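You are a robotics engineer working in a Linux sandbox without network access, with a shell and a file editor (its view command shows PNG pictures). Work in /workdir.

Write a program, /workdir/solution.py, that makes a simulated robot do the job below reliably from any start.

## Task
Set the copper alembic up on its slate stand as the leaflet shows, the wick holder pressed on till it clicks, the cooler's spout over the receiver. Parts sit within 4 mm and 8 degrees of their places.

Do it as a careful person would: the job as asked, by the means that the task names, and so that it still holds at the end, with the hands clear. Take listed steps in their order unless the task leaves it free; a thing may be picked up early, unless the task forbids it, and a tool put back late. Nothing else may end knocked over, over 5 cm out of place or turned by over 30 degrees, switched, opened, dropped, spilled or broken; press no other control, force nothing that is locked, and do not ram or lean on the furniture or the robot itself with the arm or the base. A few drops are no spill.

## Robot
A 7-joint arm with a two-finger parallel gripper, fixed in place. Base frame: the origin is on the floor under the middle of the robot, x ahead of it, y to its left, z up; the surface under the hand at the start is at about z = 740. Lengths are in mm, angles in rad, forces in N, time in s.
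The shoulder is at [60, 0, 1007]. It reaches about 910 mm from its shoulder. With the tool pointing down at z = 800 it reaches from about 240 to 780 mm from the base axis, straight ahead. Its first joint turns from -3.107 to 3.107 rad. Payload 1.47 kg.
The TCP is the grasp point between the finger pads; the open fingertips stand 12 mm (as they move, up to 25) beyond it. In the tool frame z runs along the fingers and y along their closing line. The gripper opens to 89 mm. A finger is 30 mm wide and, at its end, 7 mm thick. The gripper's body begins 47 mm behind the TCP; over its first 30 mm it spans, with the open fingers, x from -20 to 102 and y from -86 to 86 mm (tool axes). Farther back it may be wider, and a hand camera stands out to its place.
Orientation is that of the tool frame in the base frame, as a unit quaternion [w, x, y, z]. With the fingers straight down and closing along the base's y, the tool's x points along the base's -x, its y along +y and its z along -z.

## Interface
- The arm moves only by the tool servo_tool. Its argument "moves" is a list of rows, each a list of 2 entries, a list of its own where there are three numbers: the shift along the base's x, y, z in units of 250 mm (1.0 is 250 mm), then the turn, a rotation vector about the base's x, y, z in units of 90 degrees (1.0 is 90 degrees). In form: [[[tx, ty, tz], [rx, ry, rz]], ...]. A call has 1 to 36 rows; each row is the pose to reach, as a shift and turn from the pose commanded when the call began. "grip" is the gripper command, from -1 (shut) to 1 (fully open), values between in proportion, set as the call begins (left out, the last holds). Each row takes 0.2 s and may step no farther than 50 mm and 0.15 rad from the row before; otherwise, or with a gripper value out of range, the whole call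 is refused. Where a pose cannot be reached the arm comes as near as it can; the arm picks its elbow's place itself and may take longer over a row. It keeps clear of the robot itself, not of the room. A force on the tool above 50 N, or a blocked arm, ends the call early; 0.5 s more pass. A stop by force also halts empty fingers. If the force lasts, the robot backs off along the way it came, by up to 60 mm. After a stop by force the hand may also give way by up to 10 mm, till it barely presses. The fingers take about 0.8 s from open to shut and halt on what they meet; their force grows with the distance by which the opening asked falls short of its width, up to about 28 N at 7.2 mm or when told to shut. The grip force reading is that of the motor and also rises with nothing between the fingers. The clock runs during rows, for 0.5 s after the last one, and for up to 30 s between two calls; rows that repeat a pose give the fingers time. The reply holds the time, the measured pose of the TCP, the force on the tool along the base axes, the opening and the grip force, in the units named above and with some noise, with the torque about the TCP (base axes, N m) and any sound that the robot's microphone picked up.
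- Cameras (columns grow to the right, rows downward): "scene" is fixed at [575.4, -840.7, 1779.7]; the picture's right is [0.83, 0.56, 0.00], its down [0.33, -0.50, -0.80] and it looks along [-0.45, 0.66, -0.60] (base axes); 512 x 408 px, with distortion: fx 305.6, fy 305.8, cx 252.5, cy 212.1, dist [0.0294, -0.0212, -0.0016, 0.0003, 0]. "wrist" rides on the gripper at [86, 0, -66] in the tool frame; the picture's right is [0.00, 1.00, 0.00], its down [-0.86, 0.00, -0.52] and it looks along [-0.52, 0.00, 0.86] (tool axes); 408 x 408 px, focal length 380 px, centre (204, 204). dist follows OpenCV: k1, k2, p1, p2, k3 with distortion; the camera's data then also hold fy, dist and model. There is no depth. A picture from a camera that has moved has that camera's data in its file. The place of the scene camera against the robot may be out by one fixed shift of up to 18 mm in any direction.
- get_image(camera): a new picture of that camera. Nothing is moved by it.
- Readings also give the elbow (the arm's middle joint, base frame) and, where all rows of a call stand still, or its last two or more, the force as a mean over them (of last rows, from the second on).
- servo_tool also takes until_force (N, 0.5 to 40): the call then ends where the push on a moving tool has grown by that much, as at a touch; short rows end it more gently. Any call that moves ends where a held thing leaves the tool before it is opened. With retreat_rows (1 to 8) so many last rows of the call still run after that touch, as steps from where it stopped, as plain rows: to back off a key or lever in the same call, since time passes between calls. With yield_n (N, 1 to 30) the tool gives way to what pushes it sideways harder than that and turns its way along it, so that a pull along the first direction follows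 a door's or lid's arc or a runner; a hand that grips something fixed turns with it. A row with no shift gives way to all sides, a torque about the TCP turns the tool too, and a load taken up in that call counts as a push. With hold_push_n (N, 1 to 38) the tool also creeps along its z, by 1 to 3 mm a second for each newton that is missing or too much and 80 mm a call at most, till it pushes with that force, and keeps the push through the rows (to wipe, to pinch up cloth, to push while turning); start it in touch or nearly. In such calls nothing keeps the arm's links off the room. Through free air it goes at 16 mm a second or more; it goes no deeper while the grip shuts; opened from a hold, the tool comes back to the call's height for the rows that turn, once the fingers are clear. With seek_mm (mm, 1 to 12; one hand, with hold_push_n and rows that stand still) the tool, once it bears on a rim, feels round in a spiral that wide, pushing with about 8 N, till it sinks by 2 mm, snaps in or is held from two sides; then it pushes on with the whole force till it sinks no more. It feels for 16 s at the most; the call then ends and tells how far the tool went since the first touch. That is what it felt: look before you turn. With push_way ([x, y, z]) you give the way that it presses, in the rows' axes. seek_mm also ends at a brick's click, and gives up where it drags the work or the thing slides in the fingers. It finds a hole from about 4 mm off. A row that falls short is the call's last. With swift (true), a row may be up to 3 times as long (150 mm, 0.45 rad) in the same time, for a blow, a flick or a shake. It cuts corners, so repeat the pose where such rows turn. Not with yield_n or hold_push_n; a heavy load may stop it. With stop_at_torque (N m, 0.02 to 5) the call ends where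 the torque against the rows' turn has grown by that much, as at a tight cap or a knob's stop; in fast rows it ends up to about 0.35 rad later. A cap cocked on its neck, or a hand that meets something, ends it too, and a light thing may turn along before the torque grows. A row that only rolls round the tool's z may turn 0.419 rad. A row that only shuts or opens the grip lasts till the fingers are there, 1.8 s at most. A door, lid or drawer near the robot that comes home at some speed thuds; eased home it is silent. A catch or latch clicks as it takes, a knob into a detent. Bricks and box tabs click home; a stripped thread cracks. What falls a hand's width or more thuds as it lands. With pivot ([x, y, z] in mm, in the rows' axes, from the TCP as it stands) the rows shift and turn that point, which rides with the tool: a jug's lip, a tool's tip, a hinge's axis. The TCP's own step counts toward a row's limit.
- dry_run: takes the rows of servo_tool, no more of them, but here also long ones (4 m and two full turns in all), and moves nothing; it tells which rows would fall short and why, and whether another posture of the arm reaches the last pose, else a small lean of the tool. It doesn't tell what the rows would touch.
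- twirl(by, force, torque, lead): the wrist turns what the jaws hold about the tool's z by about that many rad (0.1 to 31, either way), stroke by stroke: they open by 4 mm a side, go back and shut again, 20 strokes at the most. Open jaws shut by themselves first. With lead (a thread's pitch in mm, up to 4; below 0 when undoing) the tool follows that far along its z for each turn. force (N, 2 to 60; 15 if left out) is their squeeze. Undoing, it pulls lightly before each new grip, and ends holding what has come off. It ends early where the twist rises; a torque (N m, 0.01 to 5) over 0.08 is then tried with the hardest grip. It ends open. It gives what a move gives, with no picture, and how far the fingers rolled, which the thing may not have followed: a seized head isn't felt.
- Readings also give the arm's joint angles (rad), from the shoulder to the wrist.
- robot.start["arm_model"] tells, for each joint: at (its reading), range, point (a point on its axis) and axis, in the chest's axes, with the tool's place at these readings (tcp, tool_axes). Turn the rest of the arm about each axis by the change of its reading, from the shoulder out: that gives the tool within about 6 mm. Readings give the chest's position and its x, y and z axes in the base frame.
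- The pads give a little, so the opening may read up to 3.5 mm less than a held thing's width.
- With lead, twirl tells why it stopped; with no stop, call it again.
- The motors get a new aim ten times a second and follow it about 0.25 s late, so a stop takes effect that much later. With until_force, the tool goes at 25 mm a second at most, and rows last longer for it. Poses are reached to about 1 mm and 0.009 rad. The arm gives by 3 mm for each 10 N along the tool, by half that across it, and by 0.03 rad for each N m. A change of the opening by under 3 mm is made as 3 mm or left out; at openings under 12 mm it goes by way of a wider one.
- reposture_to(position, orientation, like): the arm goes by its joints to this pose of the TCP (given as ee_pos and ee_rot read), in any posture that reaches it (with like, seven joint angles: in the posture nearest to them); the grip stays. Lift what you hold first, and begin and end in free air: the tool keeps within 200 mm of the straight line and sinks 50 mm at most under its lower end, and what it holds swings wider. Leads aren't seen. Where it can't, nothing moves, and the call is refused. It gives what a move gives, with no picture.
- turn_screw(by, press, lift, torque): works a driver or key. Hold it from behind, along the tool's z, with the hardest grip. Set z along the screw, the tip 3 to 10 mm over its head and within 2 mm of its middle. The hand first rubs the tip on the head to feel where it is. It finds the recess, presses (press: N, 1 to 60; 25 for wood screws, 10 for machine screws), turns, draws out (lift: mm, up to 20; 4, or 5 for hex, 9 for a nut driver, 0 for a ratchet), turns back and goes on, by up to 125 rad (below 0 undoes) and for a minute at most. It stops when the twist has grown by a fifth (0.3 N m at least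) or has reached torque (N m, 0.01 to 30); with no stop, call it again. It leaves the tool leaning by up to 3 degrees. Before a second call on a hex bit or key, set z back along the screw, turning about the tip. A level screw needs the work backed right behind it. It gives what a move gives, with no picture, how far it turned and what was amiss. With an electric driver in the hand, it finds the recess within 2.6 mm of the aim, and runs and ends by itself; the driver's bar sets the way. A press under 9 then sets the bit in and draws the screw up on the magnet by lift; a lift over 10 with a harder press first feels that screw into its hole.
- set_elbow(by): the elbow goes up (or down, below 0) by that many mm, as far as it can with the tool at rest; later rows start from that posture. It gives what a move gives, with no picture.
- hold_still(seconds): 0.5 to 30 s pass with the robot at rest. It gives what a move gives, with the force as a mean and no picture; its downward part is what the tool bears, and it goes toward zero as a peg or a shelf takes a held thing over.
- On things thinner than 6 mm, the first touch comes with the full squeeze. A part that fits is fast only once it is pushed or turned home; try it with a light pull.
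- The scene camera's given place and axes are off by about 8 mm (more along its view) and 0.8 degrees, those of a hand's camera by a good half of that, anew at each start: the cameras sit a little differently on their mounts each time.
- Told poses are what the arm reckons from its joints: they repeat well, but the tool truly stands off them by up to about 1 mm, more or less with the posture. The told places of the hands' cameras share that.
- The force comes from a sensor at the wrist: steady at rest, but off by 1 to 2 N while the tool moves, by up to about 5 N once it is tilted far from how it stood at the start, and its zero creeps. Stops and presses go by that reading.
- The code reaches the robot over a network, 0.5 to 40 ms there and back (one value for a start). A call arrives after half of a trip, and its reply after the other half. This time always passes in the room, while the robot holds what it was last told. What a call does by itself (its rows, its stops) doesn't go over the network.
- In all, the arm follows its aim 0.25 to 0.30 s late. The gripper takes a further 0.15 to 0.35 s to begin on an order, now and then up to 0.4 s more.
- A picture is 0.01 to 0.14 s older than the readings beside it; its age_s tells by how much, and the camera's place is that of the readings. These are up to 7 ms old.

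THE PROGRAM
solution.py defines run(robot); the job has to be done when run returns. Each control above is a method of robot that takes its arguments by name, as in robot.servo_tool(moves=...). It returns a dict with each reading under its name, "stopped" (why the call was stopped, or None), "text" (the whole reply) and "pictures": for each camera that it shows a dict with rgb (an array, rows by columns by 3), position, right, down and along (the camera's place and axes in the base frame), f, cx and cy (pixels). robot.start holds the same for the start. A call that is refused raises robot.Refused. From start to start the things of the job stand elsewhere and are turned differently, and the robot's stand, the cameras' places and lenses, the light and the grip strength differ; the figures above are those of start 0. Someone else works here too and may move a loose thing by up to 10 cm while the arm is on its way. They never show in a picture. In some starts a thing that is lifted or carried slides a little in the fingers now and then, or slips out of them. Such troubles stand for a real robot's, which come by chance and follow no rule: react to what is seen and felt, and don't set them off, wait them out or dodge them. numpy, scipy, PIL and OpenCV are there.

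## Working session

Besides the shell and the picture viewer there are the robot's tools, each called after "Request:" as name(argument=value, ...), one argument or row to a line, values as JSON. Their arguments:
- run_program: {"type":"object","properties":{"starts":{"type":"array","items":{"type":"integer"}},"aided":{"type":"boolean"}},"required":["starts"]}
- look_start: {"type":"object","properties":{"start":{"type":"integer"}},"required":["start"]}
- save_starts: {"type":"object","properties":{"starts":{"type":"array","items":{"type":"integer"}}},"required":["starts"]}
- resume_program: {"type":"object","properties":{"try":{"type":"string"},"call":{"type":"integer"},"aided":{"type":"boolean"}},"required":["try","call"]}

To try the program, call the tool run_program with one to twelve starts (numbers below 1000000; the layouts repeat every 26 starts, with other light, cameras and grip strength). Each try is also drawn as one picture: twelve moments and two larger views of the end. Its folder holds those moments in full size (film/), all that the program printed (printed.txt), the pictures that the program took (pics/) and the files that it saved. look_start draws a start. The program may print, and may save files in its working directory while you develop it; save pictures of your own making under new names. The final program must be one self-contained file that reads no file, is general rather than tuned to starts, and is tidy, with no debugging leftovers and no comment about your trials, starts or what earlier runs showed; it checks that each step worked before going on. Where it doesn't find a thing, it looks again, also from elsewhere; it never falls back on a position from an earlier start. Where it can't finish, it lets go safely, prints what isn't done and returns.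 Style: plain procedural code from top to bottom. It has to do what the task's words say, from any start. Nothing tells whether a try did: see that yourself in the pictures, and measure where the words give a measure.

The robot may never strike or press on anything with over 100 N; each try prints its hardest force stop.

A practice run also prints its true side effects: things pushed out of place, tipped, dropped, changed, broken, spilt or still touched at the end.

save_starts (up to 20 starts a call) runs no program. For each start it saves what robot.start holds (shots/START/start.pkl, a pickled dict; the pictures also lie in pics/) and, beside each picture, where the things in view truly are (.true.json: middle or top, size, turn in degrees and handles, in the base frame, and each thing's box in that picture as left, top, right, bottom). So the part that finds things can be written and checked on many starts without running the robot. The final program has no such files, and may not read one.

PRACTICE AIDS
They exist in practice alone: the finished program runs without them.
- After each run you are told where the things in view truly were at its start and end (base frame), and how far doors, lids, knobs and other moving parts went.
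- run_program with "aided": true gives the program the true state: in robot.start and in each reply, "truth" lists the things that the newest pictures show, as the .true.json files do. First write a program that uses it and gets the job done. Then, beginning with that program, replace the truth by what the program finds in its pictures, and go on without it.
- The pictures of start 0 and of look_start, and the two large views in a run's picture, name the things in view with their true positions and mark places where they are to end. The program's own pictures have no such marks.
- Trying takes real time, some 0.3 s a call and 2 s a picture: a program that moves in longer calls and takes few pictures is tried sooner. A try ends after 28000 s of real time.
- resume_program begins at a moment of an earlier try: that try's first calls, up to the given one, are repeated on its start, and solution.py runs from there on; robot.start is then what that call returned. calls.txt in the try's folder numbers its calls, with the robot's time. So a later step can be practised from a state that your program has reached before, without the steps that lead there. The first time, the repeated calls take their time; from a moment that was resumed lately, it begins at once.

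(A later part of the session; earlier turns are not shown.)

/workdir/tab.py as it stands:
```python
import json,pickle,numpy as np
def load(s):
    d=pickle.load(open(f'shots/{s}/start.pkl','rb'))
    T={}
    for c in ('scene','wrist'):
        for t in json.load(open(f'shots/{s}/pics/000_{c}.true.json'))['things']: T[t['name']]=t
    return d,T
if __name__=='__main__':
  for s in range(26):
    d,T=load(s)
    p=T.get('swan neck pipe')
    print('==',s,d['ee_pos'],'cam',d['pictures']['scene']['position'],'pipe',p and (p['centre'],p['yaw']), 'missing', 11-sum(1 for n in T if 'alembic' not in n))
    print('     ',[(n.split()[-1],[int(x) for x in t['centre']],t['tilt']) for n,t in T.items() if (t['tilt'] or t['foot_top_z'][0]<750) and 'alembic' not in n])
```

```bash
cd /workdir && cat src/50_look.py src/60_plan.py
```

```text
# ---------------------------------------------------------------- looking

def take_view():
    return make_view(job.robot.get_image(camera="wrist")["pictures"]["wrist"])


def look_around(point, distance, slants, subject=None, toward=None):
    """Views of a point from different sides, one for each wished slant (degrees off the vertical), as far
    as the arm can take them. Only the subject may stand in the line of sight."""
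    slant, heading, roll, scale = combinations(np.radians([10, 21, 32, 44, 56]), np.arange(12) * np.pi / 6,
                                               np.arange(8) * np.pi / 4, [1, 1.3, 1.7])
    cameras = (pose(point, leaning(slant, heading)) @ pose((scale * distance)[:, None] * UP)
               @ pose(turn=(heading + roll)[:, None] * UP) @ pose(turn=[np.pi, 0, 0]))
    tools = cameras @ np.linalg.inv(job.mount)
    lean = angle_between(tools[:, :3, 2], -UP)
    kept = np.flatnonzero((lean < 1.0) & clear_of_robot(tools))
    q, reached = solve_arm(tools[kept])
    kept, q = kept[reached], q[reached]
    obstacles = others_than()
    room = np.minimum(hand_room(tools[kept], FULL_OPENING, obstacles), load_room(tools[kept], obstacles))
    free = (room > 25) & (arm_room(q, obstacles) > 10)
    kept, q = kept[free], q[free]
    sight = point + unit(cameras[kept, None, :3, 3] - point) * np.arange(25, 180, 8)[:, None]
    hidden = distance_to(sight, hiders(subject)).min(1, initial=99) < 8 if subject else 0
    cost = 2.5 * (scale[kept] - 1) + 0.6 * lean[kept] + 2.0 * hidden
    if toward is not None:
        cost += 0.5 * (1 - np.cos(heading[kept] - toward))
    views = []
    for wished in np.radians(slants):
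        ranking = cost + 2.2 * np.abs(slant[kept] - wished) + 0.08 * np.abs(q - job.q).sum(1)
        for i in np.argsort(ranking)[:5]:
            if travel(tools[kept[i]], q[i]):
                if not job.held and job.opening < FULL_OPENING - 4:
                    set_opening(FULL_OPENING)
                views.append(take_view())
                apart = np.abs(np.angle(np.exp(1j * (heading[kept] - heading[kept[i]]))))
                cost += 2.2 * np.maximum(1 - apart / 1.9, 0) ** 1.5
                break
    if not views:
        raise Trouble("the arm can't bring the camera to where it has to look")
    return views


def sweep_for_stand():
    """Looks over the table, ever farther to both sides of the hand, until the stand is in view."""
    ahead = np.arctan2(*(job.tool[:3, 3] - job.shoulder)[1::-1])
    for distance, turn in zip(*combinations([560, 430, 690], [0, 0.5, -0.5, 1.0, -1.0, 1.5, -1.5])):
        way = np.array([np.cos(ahead + turn), np.sin(ahead + turn), 0])
        point = job.shoulder * [1, 1, 0] + distance * way + (TABLE_Z + BOARD_THICKNESS) * UP
        views = look_around(point, 560, [21], toward=ahead + turn + np.pi)
        x, y, heading = combinations(*[np.arange(-260, 261, 13)] * 2, np.radians(np.arange(0, 180, 7.5)))
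        slate, contrast = find_slab(STAND, pose(point + np.c_[x, y, 0 * x], heading[:, None] * UP), views, -1)
        fits = [fit(STAND, T, views, [4, 4, 8, 0, 0, 0.02]) for T in slate @ spins(2)]
        stand, support = max(fits, key=lambda found: found[1])
        if contrast > 0.4 and support > 0.29:
            return stand
    raise Trouble("the slate stand is nowhere to be seen")


def measure_stand(stand, views, rounds):
    """Fits the stand, the board and the camera's seat on the hand to the views."""
    views = [view for view in views if views_of(stand[:3, 3], [view], 20, 1)]
    stand, = calibrate([(STAND, stand, views, [5, 5, 6, 0, 0, 0.02])], rounds)
    for view in views:
        view.open = open_pixels(view)
    board = fit(BOARD, stand, views, [4, 4, 0, 0, 0, 0.015])[0]
    job.poses.update(stand=stand, board=board, posts=board)
    return stand


def find_leaflet(views):
    """Notes where the leaflet stands behind the board; tells whether it is seen."""
    u, v, turn = combinations(np.arange(-300, 301, 15), np.arange(130, 341, 12), np.radians(np.arange(-28, 29, 4)))
    poses = (job.poses["board"] @ pose(np.c_[u, v, 0 * u - BOARD_THICKNESS], turn[:, None] * UP)
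             @ pose(turn=[LEAFLET_SLOPE, 0, 0]))
    leaflet, contrast = find_slab(LEAFLET, poses, views, 1)
    if contrast > 0.4:
        job.poses["leaflet"] = leaflet
    return contrast > 0.4


def slate_colour(views):
    points = carry(job.poses["stand"], np.stack(combinations(np.arange(-130, 131, 10), [-45, 45], [SLATE]), 1))
    pixels = [project(view, points)[0] for view in views]
    return np.median(np.concatenate([sample(v.rgb, p)[sample(v.open, p) > 0] for v, p in zip(views, pixels)]), 0)


def views_of_still():
    """Views of the stand and of all that is set up on it."""
    stand, tall = job.poses["stand"], "column" in job.seated
    views = look_around(carry(stand, [-60, 0, 30 + 110 * tall]), 230 + 110 * tall, [32, 21 + 23 * tall, 32])
    return views + look_around(carry(stand, [50, 0, 70 + 30 * tall]), 190 + 110 * tall, [32, 10 + 34 * tall, 44])


def survey():
    """Looks the whole table over: the stand, the leaflet, what is in its place already and the loose parts."""
    job.poses, job.table = {}, TABLE_Z + 230 + 75 * ("column" in job.seated)
    stand = sweep_for_stand()
    views = []
    for along in (330, 110, -110, -330):
        views += look_around(carry(stand, [along, 15, 15]), 400, [32, 32, 32])
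    stand = measure_stand(stand, views, (14, 10, 6, 4, -2, -1.5))
    for along in (0, -150, 150):
        views += look_around(carry(stand, [along, 200, 30]), 560, [32], toward=heading_of(stand) - np.pi / 2)
        if find_leaflet(views):
            break
    job.table = TABLE_Z + 140
    for name in job.seated:
        job.poses[name] = place_of(name)
    close = views_of_still()
    stand = measure_stand(stand, views + close, (6, -2, -1.5, -1.2, -1))
    job.table, job.slate_colour = stand[2, 3] - BOARD_THICKNESS, slate_colour(views)
    check_seats(views + close)
    if "pipe" not in job.seated:
        job.poses["pipe"] = fit(PARTS["pipe"], job.poses["posts"] @ PIPE_ON_BOARD, views, [2, 2, 1, 0.02, 0.01, 0.01])[0]
    find_parts([name for name in ROUND_PARTS if name not in job.poses], views, stand[:3, 3], 700)
    for along, behind in ((-400, 200), (400, 200), (-200, -130), (200, -130), (-450, -50), (450, -50), (0, 170)):
        missing = [name for name in ROUND_PARTS if name not in job.poses]
        if missing:
            point = carry(stand, [along, behind, 10])
            find_parts(missing, look_around(point, 360, [44, 32, 44]), point, 260)
    note("surveyed", job.seated, [name for name in THINGS if name not in job.poses])


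def search_near(name):
    """Looks for a part round about where it was."""
    middle = carry(job.poses[name], PARTS[name].middle)
    find_parts([name], look_around(middle, 340, [32, 44, 32]), middle, 200)
    note(name, "searched", job.poses.get(name))


def locate(name):
    """Looks closely at a loose part, and round about if it isn't where it was. Notes its pose and
    returns the views."""
    thing = PARTS[name]
    for _ in range(3):
        if name not in job.poses:
            break
        known = job.poses[name]
        middle = carry(known, thing.middle)
        views = look_around(middle, 150 + thing.size, [32, 44, 21] if tilt_of(known) > 1 else [32, 32], name)
        del job.poses[name]
        paint(views)
        if name == "pipe":
            T, merit = judge(name, known, views, [2, 2, 2, 0.03, 0.02, 0.02])
        else:
            offers = [found for found in offers_at(middle, [name], views) if has_room(name, found[2])]
            merit, _, T = max([offer(name, known, views)] + offers, key=lambda found: found[0])
        note(name, "located", merit, T)
        job.poses[name] = T if merit > LIKELY else known
        if merit > LIKELY:
            return views
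        if name != "pipe":
            search_near(name)
    raise Trouble(f"the {name} isn't to be found")


def place_of(name):
    """The pose that a part is to have, on its base as that was last seen."""
    thing, stand = PARTS[name], job.poses["stand"]
    if name == "pipe":
        short, long = job.poses["dome"][:3, 3], job.poses["coil"][:3, 3]
        middle = (short + long) / 2 * [1, 1, 0] + (long[2] + thing.place[2]) * UP
        return pose(middle, np.arctan2(*(long - short)[1::-1]) * UP)
    return pose(job.poses[thing.base][:3, 3], heading_of(stand) * UP) @ pose(thing.place)


def check_seat(name, views):
    """Measures a part at its place and tells whether it sits there well."""
    place = place_of(name)
    job.poses.pop(name, None)
    T, support = fit(PARTS[name], place, views, [2, 2, 3.5, 0.05, 0.05, 0.08], hiders(name), axes=place[:3, :3])
    off = carry(np.linalg.inv(place), T[:3, 3])
    turned = np.degrees(angle_between(T[:3, 0], place[:3, 0])) if name in KEYED else 0
    note(name, "checked", support, off, tilt_of(T), turned)
    if support < 0.2:
        return False
    if np.hypot(*off[:2]) > 3.2 or abs(off[2]) > 2.5 or tilt_of(T) > 5 or turned > 7:
        job.poses[name] = T
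        return False
    level = pose(T[:3, 3] * [1, 1, 0] + place[2, 3] * UP, heading_of(T) * UP)
    job.poses[name] = fit(PARTS[name], level, views, [1, 1, 0.2, 0.003, 0.003, 0.02], hiders(name), rounds=(-1.5, -1))[0]
    job.seated.append(name)
    return True


def check_seats(views):
    """Checks again the parts that were in their places; one that is shut in stays with its cover."""
    earlier, job.seated = job.seated, []
    for name in PARTS:
        bases = {PARTS[name].base, "dome" if name == "pipe" else "stand"}
        if name not in earlier:
            continue
        if not bases <= {"stand", *job.seated}:
            del job.poses[name]
        elif COVERS.get(name) in earlier:
            job.seated.append(name)
        else:
            check_seat(name, views_of(carry(place_of(name), PARTS[name].middle), views, 20, 5))
    if any(cover in earlier and cover not in job.seated for cover in COVERS.values()):
        check_seats(views)
# ---------------------------------------------------------------- planning grips

def zone_holds(thing, radius, low, high):
    """Tool poses, in the part's frame, that put the pads on a zone; with what each costs."""
    slant, level, across, deep = combinations(np.radians(np.arange(0, 136, 11.25)), np.linspace(low + 1.5, high - 1.5, 8),
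                                              [0, -5, 5, -10, 10], [0, 3, 6, 10, 15])
    tip = fingertip(2 * radius)
    tools = (pose(level[:, None] * UP, (np.pi + slant)[:, None] * [0, 1, 0])
             @ pose(np.c_[across, 0 * deep, deep - tip]))
    heights = np.linspace(low, high, 60)
    x, _, z = np.moveaxis(carry(np.linalg.inv(tools), heights[:, None] * UP), -1, 0)
    on_pads = (np.abs(x) < 14.5) & (z < tip - 0.3) & (z > tip - 27)
    contact = on_pads.mean(1) * (high - low)
    centre = (on_pads * heights).sum(1) / np.maximum(on_pads.sum(1), 1)
    beyond = tip - (on_pads * z).sum(1) / np.maximum(on_pads.sum(1), 1)
    cost = (1.2 * np.maximum(1 - contact / 18, 0) + 0.02 * np.abs(across) + 0.15 * np.maximum(6 - beyond, 0)
            + 0.008 * np.abs(centre - thing.middle[2]) * np.sin(slant))
    cost[(contact < 5.3) | (hand_room(tools @ pose(0.5 * UP), 2 * radius + 2.4, [(thing, pose())], False) < 0.7)] = np.inf
    best = cost.reshape(13, 8, 25).argmin(1)
    chosen = (np.arange(13)[:, None] * 200 + best * 25 + np.arange(25)).ravel()
    chosen = chosen[np.isfinite(cost[chosen])]
    return tools[chosen], cost[chosen]


@functools.cache
def holds_of(name):
    """The ways to hold a part: the tool's pose in the part's frame, the width between the pads, how much wider
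    the fingers stand while they come and go, and a cost."""
    thing, holds = PARTS[name], []
    for radius, low, high in thing.zones:
        tools, costs = zone_holds(thing, radius, low, high)
        tools, costs = np.r_[tools, tools @ spins(2)[1]], np.r_[costs, costs]
        for gape, extra in ((17, 0), (9, 0.5)):
            room = np.min([hand_room(tools @ pose(-back * UP), 2 * radius + gape, [(thing, pose())], False)
                           for back in (0, 14, 30, STANDOFF)], 0)
            holds += [SimpleNamespace(tool=tool, width=2 * radius, gape=gape, cost=cost + extra)
                      for tool, cost in zip(tools[room > 1], costs[room > 1])]
    if name == "pipe":
        for slant, side in zip(*combinations([0, 0.25, -0.25, 0.5, -0.5], [0, 1])):
            tool = pose([5, 0, 97], [0, np.pi + slant, 0]) @ pose((12 - fingertip(9.6)) * UP) @ spins(2)[side]
            holds.append(SimpleNamespace(tool=tool, width=9.6, gape=20, cost=1.5 * (tool[0, 0] < 0)))
    return holds


def lean_cost(tools):
    return (angle_between(tools[..., :3, 2], -UP) / 0.75) ** 2


def tight_cost(room):
    """What it costs to come so near to things; plans keep a margin that a loaded hand may use up."""
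    return np.where(room > (0.1 if job.held else 1.0), 1.2 * np.maximum(1 - room / 8, 0) ** 2, np.inf)


def least_costs(tools, opening, obstacles):
    """For each row of tool poses, about the least that one of them can cost."""
    cost = lean_cost(tools)
    cost[cost > 5] = np.inf
    kept = np.isfinite(cost)
    cost[kept] += tight_cost(hand_room(tools[kept], opening, obstacles, roughly=True))
    return cost.min(1)


def stance_costs(tools, hold, obstacles, rise):
    """For tool poses at which a part is taken or set down: a cost, endless where the hand has no room or the
    arm doesn't reach on the way to and from it; and the joint angles."""
    cost, joints = np.full(len(tools), np.inf), np.zeros((len(tools), 7))
    opened = np.stack([tools @ pose(-back * UP) for back in (0, 14, 30, STANDOFF)])
    raised = np.stack([shifted(tools, share * rise * UP) for share in (0, 0.3, 0.6, 1)])
    kept = np.flatnonzero((lean_cost(tools) < 5) & clear_of_robot(tools))
    room = np.full(len(tools), np.inf)
    for poses, opening in ((opened[:1], hold.width + hold.gape), (raised, hold.width), (opened[1:], hold.width + hold.gape)):
        room[kept] = np.minimum(room[kept], hand_room(poses[:, kept], opening, obstacles).min(0))
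        kept = kept[np.isfinite(tight_cost(room[kept]))]
    if len(kept) == 0:
        return cost, joints
    q, reached = solve_arm(tools[kept])
    for ends in (opened[-1], raised[-1]):
        reached &= solve_arm(ends[kept], q)[1]
    reached &= arm_room(q, obstacles) > 0
    awkward = (np.maximum(0.95 - q[:, 3], 0) + 2 * np.maximum(0.45 - np.abs(q[:, 5]), 0)
               + np.maximum(np.abs(q[:, 6]) - 2.4, 0) + 0.1 * np.abs(q[:, 4]) + 0.02 * np.abs(q[:, 6]))
    total = lean_cost(tools[kept]) + tight_cost(room[kept]) + awkward
    cost[kept], joints[kept] = np.where(reached, total, np.inf), q
    return cost, joints


def turns_of(name):
    """The turns about its axis in which a part may be taken."""
    return spins(1 if name == "pipe" else 24)


def lift_for(name):
    """How far a part is lifted when it is taken: out of its socket, if it may be in one."""
    raised = job.poses[name][2, 3] > job.poses["stand"][2, 3] + SLATE - 4
    return max(45, raised * (PARTS[name].depth + HOVER))


def obstacles_near(point, *left_out):
    return [(thing, T) for thing, T in others_than(*left_out)
            if np.linalg.norm(carry(T, thing.middle) - point) < thing.size + 520]


def plan_grip(name, place, steepest=180):
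    """The cheapest way to take a part from where it is so that it can be set at the place, if one is given,
    with the hand at most so many degrees off the part's axis. Returns the hold, turned as it is to be taken,
    with the joint angles and the whole cost; or None."""
    thing, T, turns = PARTS[name], job.poses[name], turns_of(name)
    if name not in KEYED:
        T = T @ pose(turn=np.arctan2(T[2, 1], T[2, 0]) * UP)
    here = obstacles_near(T[:3, 3], name)
    there = [] if place is None else obstacles_near(place[:3, 3], name)
    ranked = []
    for width, gape in {(hold.width, hold.gape) for hold in holds_of(name)}:
        holds = [h for h in holds_of(name) if (h.width, h.gape) == (width, gape) and 180 - tilt_of(h.tool) <= steepest]
        tools = np.reshape([hold.tool for hold in holds], (-1, 1, 4, 4))
        least = least_costs(T @ turns @ tools, width + gape, here)
        if place is not None:
            least += 1.3 * least_costs(place @ turns[::3] @ tools, width, there)
        ranked += [(bound + hold.cost, hold) for bound, hold in zip(least, holds)]
    best, tried = None, []
    for least, hold in sorted(ranked, key=lambda pair: pair[0]):
        if least > (best.cost - 0.2 if best else 12):
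            break
        tried.append((hold.width, hold.gape, *hold.tool[:3, 0].round(2)))
        if tried.count(tried[-1]) > 3:
            continue
        tools = T @ turns @ hold.tool
        cost, q = stance_costs(tools, hold, here, lift_for(name))
        cost += hold.cost + 2 * np.abs(tools[:, 2, 1])
        if place is not None and np.isfinite(cost).any():
            setting = 1.3 * stance_costs(place @ turns @ hold.tool, hold, there, thing.depth + HOVER)[0]
            cost += setting if name in KEYED else setting.min()
        i = cost.argmin()
        if cost[i] < (best.cost if best else np.inf):
            best = SimpleNamespace(tool=np.linalg.inv(job.poses[name]) @ tools[i], width=hold.width, gape=hold.gape,
                                   q=q[i], cost=cost[i])
    return best


def choose_grip(name, is_next):
    """A hold for the part, and whether it serves to set it in its place, which only the next part needs.
    Where the hand would have to lean far there, the part is rather stood up on a free spot first."""
    hold = is_next and plan_grip(name, place_of(name), 50)
    if hold:
        return hold, True
    for spot in free_spots(name)[:2] if tilt_of(job.poses[name]) > 5 else ():
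        hold = plan_grip(name, pose(spot))
        if hold:
            return hold, False
    hold = is_next and plan_grip(name, place_of(name), 92)
    return (hold, True) if hold else (plan_grip(name, None), False)


def free_spots(name):
    """A few roomy and well reached places on the flat of the board or the table, the best first."""
    size = PARTS[name].size
    u, v = combinations(np.arange(-420, 421, 20), np.arange(-110, 191, 20))
    spots = carry(job.poses["board"], np.c_[u, v, 0 * u])
    spots[:, 2] = ground_under(spots)
    around = ground_under(spots[:, None] + carry(spins(10), [size + 8, 0, 0]))
    things = others_than(name, "board")
    room = np.min([distance_to(spots + height * UP, things, False) for height in (10, 50, 100)], 0) - size
    reach = np.linalg.norm((spots - job.shoulder)[:, :2], axis=1)
    merit = np.minimum(room, 90) - 0.25 * np.maximum(np.abs(reach - 540) - 60, 0)
    merit[(np.ptp(around, axis=1) > 1) | (room < 15)] = -np.inf
    chosen = []
    while len(chosen) < 4 and np.isfinite(merit.max()):
        chosen.append(spots[merit.argmax()])
        merit[np.linalg.norm(spots - chosen[-1], axis=1) < 90] = -np.inf
    return chosen
```

```bash
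cd /workdir && cat src/70_work.py devtail.py build.sh; python3 tab.py
```

```text
# ---------------------------------------------------------------- taking and setting

def measure_hold(view):
    """Brings the held part's pose in the hand up to date from a view. Between the pads it can only
    have slid, most likely downward, and swung about the closing line."""
    thing, start = PARTS[job.held], view.tool @ job.in_hand
    closing = view.tool[:3, 1]
    level = unit(np.cross(closing, -UP))
    options = dict(axes=np.c_[level, closing, np.cross(level, closing)],
                   about=carry(np.linalg.inv(job.in_hand), (fingertip(job.grip_width) - 8) * UP))
    twist = 0.03 if job.held == "cooler" else 0.005
    aside = 0.3 + np.linalg.norm(job.last_down - UP @ view.tool[:3, :3]) / 2
    T, support = fit(thing, start, [view], [0.4, 0.6, 0.4, 0.005, 0.005, twist], rounds=(4, -2, -1.5, -1.2), **options)
    for slide, swing, pixels in ((3, 0.02, 16), (4, 0.08, 24), (7, 0.25, 40)):
        slid, better = fit(thing, start, [view], [aside * slide, 0.6, slide, 0.01, swing, twist],
                           rounds=(pixels, pixels // 2, 5, -2, -1.5, -1.2), **options)
        if better > support + 0.03:
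            T, support = slid, better
    note(job.held, "in hand", support, view.tool, start, T)
    job.in_hand, job.last_down = np.linalg.inv(view.tool) @ T, UP @ view.tool[:3, :3]
    return support


def still_there(name, views):
    """Measures a loose part once more, with the hand before it; tells whether it is where it was seen."""
    thing, T, view = PARTS[name], job.poses[name], take_view()
    lean = 0.03 if tilt_of(T) > 0.5 else 0
    spread = np.array([1.5, 1.5, 1, lean, lean, 0.02 * (name in KEYED)])
    T = fit(thing, T, views + [view], spread, hiders(name), axes=T[:3, :3], rounds=(-2, -1.5, -1))[0]
    support = fit(thing, T, [view], spread / 2, hiders(name), axes=T[:3, :3], rounds=(-2, -1.5))[1]
    elsewhere = fit(thing, T, [view], [8, 8, 0, 0, 0, 0], hiders(name), rounds=(36, 14, 5, -2, -1.5))[1]
    note(name, "before the grip", support, elsewhere, T)
    job.poses[name] = T
    return support > max(0.17, elsewhere - 0.06)


def take(name, hold, views):
    """Grips a part as planned and lifts it; tells whether it is in the hand."""
    standoff = job.poses[name] @ hold.tool @ pose(-STANDOFF * UP)
    if not travel(standoff, solve_arm(standoff[None], hold.q)[0][0]):
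        return False
    set_opening(hold.width + hold.gape)
    if not still_there(name, views):
        search_near(name)
        return False
    tool, lift = job.poses[name] @ hold.tool, lift_for(name)
    glide(tool @ pose(-35 * UP), 10, until_force=6)
    reply = glide(tool, 4, until_force=6)
    if reply["stopped"] or off_by(tool) > 2:
        note(name, "at the grip", reply["stopped"], off_by(tool), job.force)
    if off_by(tool) < 3:
        set_opening(hold.width - 12)
        note(name, "gripped", job.opening, hold.width, job.force)
        if hold.width - 5 < job.opening < hold.width + 2:
            job.held, job.hold, job.rested = name, hold, job.poses.pop(name)
            job.grip_width, job.last_down = job.opening, UP @ job.tool[:3, :3]
            job.in_hand = np.linalg.inv(job.tool) @ job.rested
            job.in_hand[1, 3] = np.linalg.inv(hold.tool)[1, 3]
            servo(np.stack([shifted(job.aim, up * UP) for up in np.r_[2, 5, np.linspace(10, lift, 6)]]))
            return True
        set_opening(hold.width + hold.gape)
    glide(job.aim @ pose(-STANDOFF * UP), 12)
    return False


def tool_for(place):
    """The tool pose, turned no more than need be, that puts the held part at the place."""
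    if job.held not in KEYED:
        now = job.tool @ job.in_hand
        axis = np.cross(now[:3, 2], place[:3, 2])
        place = pose(place[:3, 3], unit(axis) * angle_between(now[:3, 2], place[:3, 2])) @ shifted(now, -now[:3, 3])
    return place @ np.linalg.inv(job.in_hand)


def lower_to(tool, depth):
    """Lowers the hand gently until it bears, and lets the rim guide the part in over the given depth.
    Returns by how much the tool is then above the given pose."""
    job.tare = job.force
    glide(shifted(tool, (depth + 5) * UP), 8, until_force=4)
    goal = shifted(tool, (job.aim - job.tool)[:3] @ job.in_hand[:, 3] * [0.5, 0.5, 0] - 7 * UP)
    glide(shifted(goal, (job.aim[2, 3] - goal[2, 3]) * UP))
    reply = glide(goal, 1.5, until_force=3.5)
    short = job.tool[2, 3] - tool[2, 3]
    note(job.held, "lowered", bool(reply["stopped"]), job.tool[:3, 3] - tool[:3, 3], job.force, job.tare)
    while 1 < short < depth + 1.5 and depth:
        reply = bear_down(5, yield_n=1)
        sunk, short = short + tool[2, 3] - job.tool[2, 3], job.tool[2, 3] - tool[2, 3]
        note(job.held, "bore", job.tool[:3, 3] - tool[:3, 3], np.degrees(turn_between(tool, job.tool)), job.force)
        if sunk < 0.7:
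            break
    return short


def let_go():
    ease_off()
    name, job.held = job.held, None
    job.poses[name] = job.tool @ job.in_hand
    set_opening(job.hold.width + job.hold.gape)
    servo(np.stack([job.aim @ pose(-back * UP) for back in (3, 7, 12, 20, 30, 42, STANDOFF)]))


def press_till_click():
    """Pushes down, harder each time, until the click is heard or the hand sinks without one."""
    start = job.tool
    for push in (10, 16, 22, 28, 33, 38):
        if job.clicked or job.tool[2, 3] < start[2, 3] - 6:
            break
        bear_down(push, yield_n=0.1 * push)
        note("pressed", push, job.tool[:3, 3] - start[:3, 3], job.force)


def press_with_fingertips():
    """Presses the wick holder home by its collar, a fingertip on each side of the wick."""
    holder, straddle = place_of("wick holder"), SimpleNamespace(width=10, gape=0)
    tools = holder @ spins(24) @ pose((16 + fingertip(straddle.width)) * UP, [0, np.pi, 0])
    cost, q = stance_costs(tools, straddle, others_than("wick holder"), 35)
    best = (cost + 0.03 * np.abs(q - job.q).sum(1)).argmin()
    above = shifted(tools[best], 35 * UP)
    if np.isfinite(cost[best]) and travel(above, solve_arm(above[None], q[best])[0][0]):
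        set_opening(straddle.width)
        job.tare = job.force
        glide(shifted(tools[best], -5 * UP), 2, until_force=3.5)
        note("fingertips", job.tool[:3, 3] - tools[best][:3, 3])
        if job.tool[2, 3] < tools[best][2, 3] + 6:
            press_till_click()
        glide(above, 8)


def seen_place(name, view):
    """The held part's place as the view shows its base."""
    place, base = place_of(name), PARTS[name].base
    others = hiders(base) + [(PARTS[name], view.tool @ job.in_hand)]
    T, support = fit(THINGS[base], job.poses[base], [view], [0.8, 0.8, 0.1, 0, 0, 0.002], others, rounds=(5, -2, -1.5, -1))
    note(name, "base seen", support, T[:3, 3] - job.poses[base][:3, 3])
    if support < 0.15:
        return place
    return shifted(place, (T @ np.linalg.inv(job.poses[base]) @ place)[:3, 3] - place[:3, 3])


def hover_over(places, rise):
    """Carries the held part to so far above that one of the places which suits the hand best; tells whether
    there is one."""
    tools = places @ np.linalg.inv(job.in_hand)
    cost, q = stance_costs(tools, job.hold, others_than(), rise)
    cost += 0.03 * np.abs(q - job.q).sum(1)
    for i in np.argsort(cost)[:min(3, np.isfinite(cost).sum())]:
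        hover = shifted(tools[i], rise * UP)
        if travel(hover, solve_arm(hover[None], q[i])[0][0]):
            job.target = places[i]
            return True
    return False


def seat(name):
    """Carries the held part to its place and sets it in; tells whether it went all the way in."""
    thing = PARTS[name]
    rise = thing.depth + HOVER
    measure_hold(take_view())
    if not hover_over(place_of(name) @ spins(1 if name in KEYED else 24), rise):
        return False
    for aside in np.r_[np.zeros((2, 3)), carry(spins(4), [2.2, 0, 0])]:
        view = take_view()
        measure_hold(view)
        tool = shifted(tool_for(seen_place(name, view)), aside)
        if hand_room(tool[None], job.hold.width, others_than())[0] < -0.5:
            note(name, "no room")
            return False
        glide(shifted(tool, rise * UP))
        job.clicked = False
        short = lower_to(tool, thing.depth)
        if name == "wick holder" and short < thing.depth + 0.5:
            press_till_click()
            short = 0 if job.clicked else job.tool[2, 3] - tool[2, 3] - 2
        if short < np.clip(0.35 * thing.depth, 2.5, 6):
            return True
        ease_off()
        glide(shifted(job.aim, (tool[2, 3] + rise - job.aim[2, 3]) * UP), 8)
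        job.aim = job.tool
    return False


def set_down():
    """Puts the held part on a free spot: upright if the hand can do that, else as it lay, with its top
    toward the robot; failing that, where it was taken from."""
    thing, lying, spots = PARTS[job.held], job.rested, free_spots(job.held)
    choices = [pose(spot) @ spins(24) for spot in spots]
    for spot in spots:
        inward = np.arctan2(*(job.shoulder - spot)[1::-1]) - np.arctan2(lying[1, 2], lying[0, 2])
        turns = (inward + np.radians([0, 25, -25, 50, -50]))[:, None] * UP
        places = pose(spot, turns) @ shifted(lying, -carry(lying, thing.middle))
        choices.append(shifted(places, (spot[2] - carry(places[0], thing.dots)[:, 2].min()) * UP))
    for places in [lying[None]] if job.held == "pipe" else choices + [lying[None]]:
        if hover_over(places, 45):
            measure_hold(take_view())
            tool = tool_for(job.target)
            if lower_to(tool, 0) < 8:
                break
            glide(shifted(tool, 45 * UP), 10)
    else:
        glide(shifted(job.aim, (job.table - job.aim[2, 3]) * UP), 10, until_force=3.5)
    let_go()


def make_room(name):
    """Moves a loose neighbour that may be in the hand's way to a free spot."""
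    dots = carry(job.poses[name], PARTS[name].dots)
    loose = [other for other in ROUND_PARTS if other in job.poses and other not in job.seated + [name]]
    gaps = [distance_to(dots, [(PARTS[other], job.poses[other])], False).min() for other in loose]
    for gap, other in sorted(zip(gaps, loose)):
        if gap > 70:
            break
        views = locate(other)
        hold = choose_grip(other, False)[0]
        note(name, "needs room from", other, gap, bool(hold))
        if hold and take(other, hold, views):
            set_down()
            return
    raise Trouble(f"the hand has no room to take the {name}")


def mount(name):
    """Takes a part and sets it in its place, by way of a free spot where it has to be gripped anew."""
    thing = PARTS[name]
    for _ in range(3):
        views = locate(name)
        hold, direct = choose_grip(name, True)
        if hold is None:
            make_room(name)
            continue
        note(name, "plan", direct, hold.cost, hold.width, hold.gape, job.poses[name] @ hold.tool, hold.tool)
        if not take(name, hold, views):
            continue
        if not (direct and seat(name)):
            set_down()
            continue
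        let_go()
        if name == "wick holder" and not job.clicked:
            press_with_fingertips()
        top = carry(place_of(name), thing.middle * (1 if name == "pipe" else 1.6))
        if check_seat(name, look_around(top, 150 + thing.size, [32, 44], name)):
            return
    raise Trouble(f"the {name} won't sit in its place")


def prepare(robot):
    start = robot.start
    job.robot, job.held, job.clicked, job.seated, job.poses = robot, None, False, [], {}
    take_readings(start)
    job.arm = SimpleNamespace(**{key: np.array(value, float) for key, value in start["arm_model"].items()})
    job.arm.axis = unit(job.arm.axis)
    job.chest = pose(start["chest position"])
    job.shoulder = carry(job.chest, job.arm.point[0])
    job.mount, job.mount_error = np.linalg.inv(job.tool) @ told_pose(start["pictures"]["wrist"]), np.eye(4)


def withdraw():
    """Puts down what the hand holds and takes the hand well above the table."""
    try:
        if job.held:
            set_down()
    except (Trouble, job.robot.Refused) as trouble:
        print(f"Trouble: {trouble}.")
    try:
        if "stand" in job.poses:
            look_around(carry(job.poses["stand"], [0, 0, 100]), 480, [21])
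    except (Trouble, job.robot.Refused):
        glide(shifted(job.aim, 200 * UP), until_force=8)


def run(robot):
    prepare(robot)
    for _ in range(2):
        try:
            survey()
            for name in PARTS:
                if name not in job.seated:
                    mount(name)
            check_seats(views_of_still())
        except (Trouble, robot.Refused) as trouble:
            print(f"Trouble: {trouble}.")
            note("TROUBLE", trouble)
        withdraw()
        if len(job.seated) == len(PARTS):
            print("The alembic is set up.")
            return
    print("Not in place: " + ", ".join(name for name in PARTS if name not in job.seated) + ".")


class _Log:
    def __init__(self, robot):
        self._r = robot; self.start = robot.start; self.Refused = robot.Refused; self.log = [('start', {}, robot.start)]
    def __getattr__(self, name):
        f = getattr(self._r, name)
        def call(**kw):
            try: r = f(**kw)
            except self._r.Refused as e:
                self.log.append((name, kw, {'refused': str(e), 'text': 'REFUSED ' + str(e)})); note('REFUSED', name, str(e)[:150]); raise
            import copy
            state = {k: copy.deepcopy(getattr(job, k, None)) for k in ('poses', 'held', 'in_hand', 'mount_error', 'table', 'seated', 'slate_colour', 'grip_width', 'hold', 'rested', 'last_down')}
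            self.log.append((name, kw, {**r, 'state': state, 'pictures': {k: v for k, v in r.get('pictures', {}).items() if name == 'get_image'}}))
            if r.get('stopped') and 'until_force' not in kw: note('STOPPED', name, r['stopped'])
            extra = [l for l in r['text'].split('\n') if l.split(':')[0] not in ('clock', 'ee_pos', 'ee_rot', 'wrist_force', 'moment', 'opening', 'grasp_force', 'joint angles', 'elbow', 'chest position', 'chest axes', 'taken', 'mean force') and not l.startswith('joints allow')]
            if extra and name != 'get_image' and (not r.get('stopped') or any(w in r['text'] for w in ('heard',))): note('TEXT', ' | '.join(extra)[:300])
            return r
        return call
_notes = []
def _fmt(a):
    if isinstance(a, np.ndarray) and a.shape == (4, 4): return '<%s t%.1f>' % (_fmt(a[:3, 3]), tilt_of(a))
    if isinstance(a, (np.ndarray, list, tuple)): return '[' + ' '.join(_fmt(x) for x in a) + ']'
    if isinstance(a, (float, np.floating)): return '%.2f' % a if abs(a) < 5 else '%.1f' % a
    return str(a)[:160].replace('\n', '|')
def note(*a):
    import time
    if len(a) > 1 and isinstance(a[1], str) and a[1] == 'in hand':
        tool, start, T = a[3:]
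        a = a[:3] + ((T[:3, 3] - start[:3, 3]) @ tool[:3, :3], np.degrees(turn_between(start, T) @ tool[:3, :3]))
    _notes.append('%d %ds ' % (len(job.robot.log) - 1, time.process_time()) + ' '.join(_fmt(x) for x in a))
    open('notes.txt', 'a').write(_notes[-1] + '\n')
_run = run
def run(robot):
    import pickle
    L = _Log(robot)
    try: _run(L)
    except Exception:
        import traceback
        open('notes.txt', 'a').write(traceback.format_exc()); print('CRASH')
    finally: pickle.dump(L.log, open('log.pkl', 'wb'))
#!/bin/bash
cd /workdir; python3 - <<'P'
import glob
s='\n\n\n'.join(open(f).read().strip('\n') for f in sorted(glob.glob('src/*.py')))+'\n'
open('solution.py','w').write(s+open('devtail.py').read())
P
python3 -m pyflakes solution.py 2>/dev/null; python3 -c "import ast;ast.parse(open('/workdir/solution.py').read())"; wc -l solution.py
== 0 [239.7, 382.6, 999.3] cam [ 575.4 -840.7 1779.7] pipe ([474.0, 410.0, 817.0], -45.0) missing 0
      []
== 1 [437.7, -33.9, 1106.7] cam [ 749.7 -564.7 2012.1] pipe ([615.0, 410.0, 817.0], -45.0) missing 1
      [('dome', [337, 741, 762], 119)]
== 2 [369.7, 129.1, 1078.3] cam [-1237.8   804.6  1959.1] pipe ([509.0, 446.0, 817.0], -45.0) missing 0
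      [('insert', [428, 601, 771], 35), ('receiver', [720, 362, 758], 91)]
== 3 [351.4, 196.9, 1098.3] cam [ 747.6 -601.  1973.3] pipe ([580.0, 375.0, 817.0], -45.0) missing 1
      [('column', [189, 392, 774], 31)]
== 4 [471.9, 250.2, 1082.7] cam [ 773.7 -782.8 1783.7] pipe ([544.0, 339.0, 817.0], -45.0) missing 0
      [('dome', [237, 664, 762], 119)]
== 5 [78.4, 500.7, 1064.9] cam [ 174.5 -976.6 1860.1] pipe ([438.0, 446.0, 817.0], -45.0) missing 0
      [('column', [286, 724, 764], 92)]
== 6 [375.4, -6.1, 1092.1] cam [ 758.7 -723.1 1880.1] pipe ([544.0, 410.0, 817.0], -45.0) missing 1
      [('insert', [260, 296, 759], 90), ('coil', [717, -14, 764], 91)]
== 7 [452.2, 96.5, 999.8] cam [  440.5 -1172.7  1862.4] pipe ([580.0, 304.0, 817.0], -45.0) missing 1
      [('burner', [425, 96, 763], 32), ('column', [475, 504, 771], 59), ('dome', [539, 484, 763], 118), ('coil', [778, -98, 764], 91)]
== 8 [377.5, 141.8, 1090.1] cam [  682.4 -1001.1  1452.9] pipe ([474.0, 481.0, 817.0], -45.0) missing 1
      [('coil', [642, 84, 764], 91)]
== 9 [455.1, 83.5, 1006.5] cam [ 932.3 -382.1 1932.3] pipe ([650.0, 375.0, 817.0], -45.0) missing 0
      []
== 10 [402.2, 351.4, 1039.5] cam [  387.9 -1290.9  2083.6] pipe ([544.0, 410.0, 817.0], -45.0) missing 1
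      [('column', [143, 435, 774], 26), ('dome', [237, 749, 763], 118), ('coil', [657, 12, 792], 0)]
== 11 [448.8, 112.2, 1020.1] cam [-1464.4   829.1  2128.5] pipe ([615.0, 410.0, 817.0], -45.0) missing 1
      [('burner', [463, 197, 763], 28)]
== 12 [457.7, 274.9, 1025.1] cam [  547.6 -1148.2  1167.1] pipe ([509.0, 445.0, 817.0], -45.0) missing 0
      [('receiver', [448, 91, 757], 92)]
== 13 [410.3, 341.5, 1060.5] cam [ 749.  -795.7 1752.2] pipe ([509.0, 375.0, 817.0], -45.0) missing 0
      [('burner', [386, 135, 764], 32), ('dome', [395, 765, 763], 120)]
== 14 [427.7, 6.2, 1106.5] cam [ 1056.1 -1190.2  1282. ] pipe ([509.0, 446.0, 817.0], -45.0) missing 1
      [('boiler', [104, 645, 780], 106), ('coil', [651, 64, 792], 0)]
== 15 [387.8, 164.7, 1094.1] cam [ 486.7 -929.6 1887.1] pipe ([509.0, 446.0, 817.0], -45.0) missing 1
      [('stove', [205, 381, 780], 21), ('insert', [255, 326, 771], 28), ('coil', [727, 81, 764], 91)]
== 16 [385.2, 187.5, 1094.0] cam [ 1202.6 -1296.3  2130.3] pipe ([544.0, 410.0, 817.0], -45.0) missing 0
      [('stove', [281, 662, 779], 19), ('coil', [727, 70, 796], 15)]
== 17 [229.1, 437.2, 1062.6] cam [ 624.8 -738.5 1959.7] pipe ([544.0, 481.0, 817.0], -45.0) missing 0
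      [('coil', [736, 97, 764], 91)]
== 18 [370.1, 384.6, 1080.3] cam [ 705.  -674.5 1818. ] pipe ([509.0, 445.0, 817.0], -45.0) missing 0
      [('burner', [312, 280, 764], 35), ('column', [323, 209, 763], 94), ('coil', [692, 115, 792], 0)]
== 19 [95.3, 438.7, 1086.7] cam [ 479.2 -526.4 2019.7] pipe ([509.0, 516.0, 817.0], -45.0) missing 0
      [('insert', [254, 399, 771], 34)]
== 20 [326.0, 397.8, 1036.1] cam [ 778.9 -834.4 1847.4] pipe ([580.0, 375.0, 817.0], -45.0) missing 0
      [('boiler', [218, 583, 784], 77), ('coil', [808, 37, 764], 91)]
== 21 [251.4, 356.8, 1085.2] cam [ 728.1 -746.9 1904.6] pipe ([615.0, 340.0, 817.0], -45.0) missing 0
      [('stove', [372, 209, 779], 18), ('insert', [459, 572, 771], 29), ('holder', [642, 399, 751], 90)]
== 22 [386.2, -67.1, 1084.6] cam [-1436.8   933.7  2075.6] pipe ([650.0, 446.0, 817.0], -45.0) missing 1
      [('boiler', [289, 605, 787], 22)]
== 23 [135.7, 433.0, 1012.6] cam [ 604.6 -909.  1867.6] pipe ([650.0, 375.0, 817.0], -45.0) missing 0
      [('burner', [403, 258, 763], 29), ('insert', [488, 613, 771], 31), ('receiver', [658, -51, 757], 92)]
== 24 [399.4, 160.8, 1056.7] cam [ 518.  -921.4 1945.9] pipe ([544.0, 410.0, 817.0], -45.0) missing 0
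      [('burner', [517, 76, 764], 35), ('stove', [193, 393, 780], 21), ('boiler', [130, 596, 780], 106), ('insert', [457, 573, 771], 32), ('cooler', [754, 293, 783], 12), ('coil', [762, 26, 764], 91)]
== 25 [375.7, -81.7, 1097.3] cam [  317.3 -1130.5  1738.9] pipe ([580.0, 375.0, 817.0], -45.0) missing 2
      []
```

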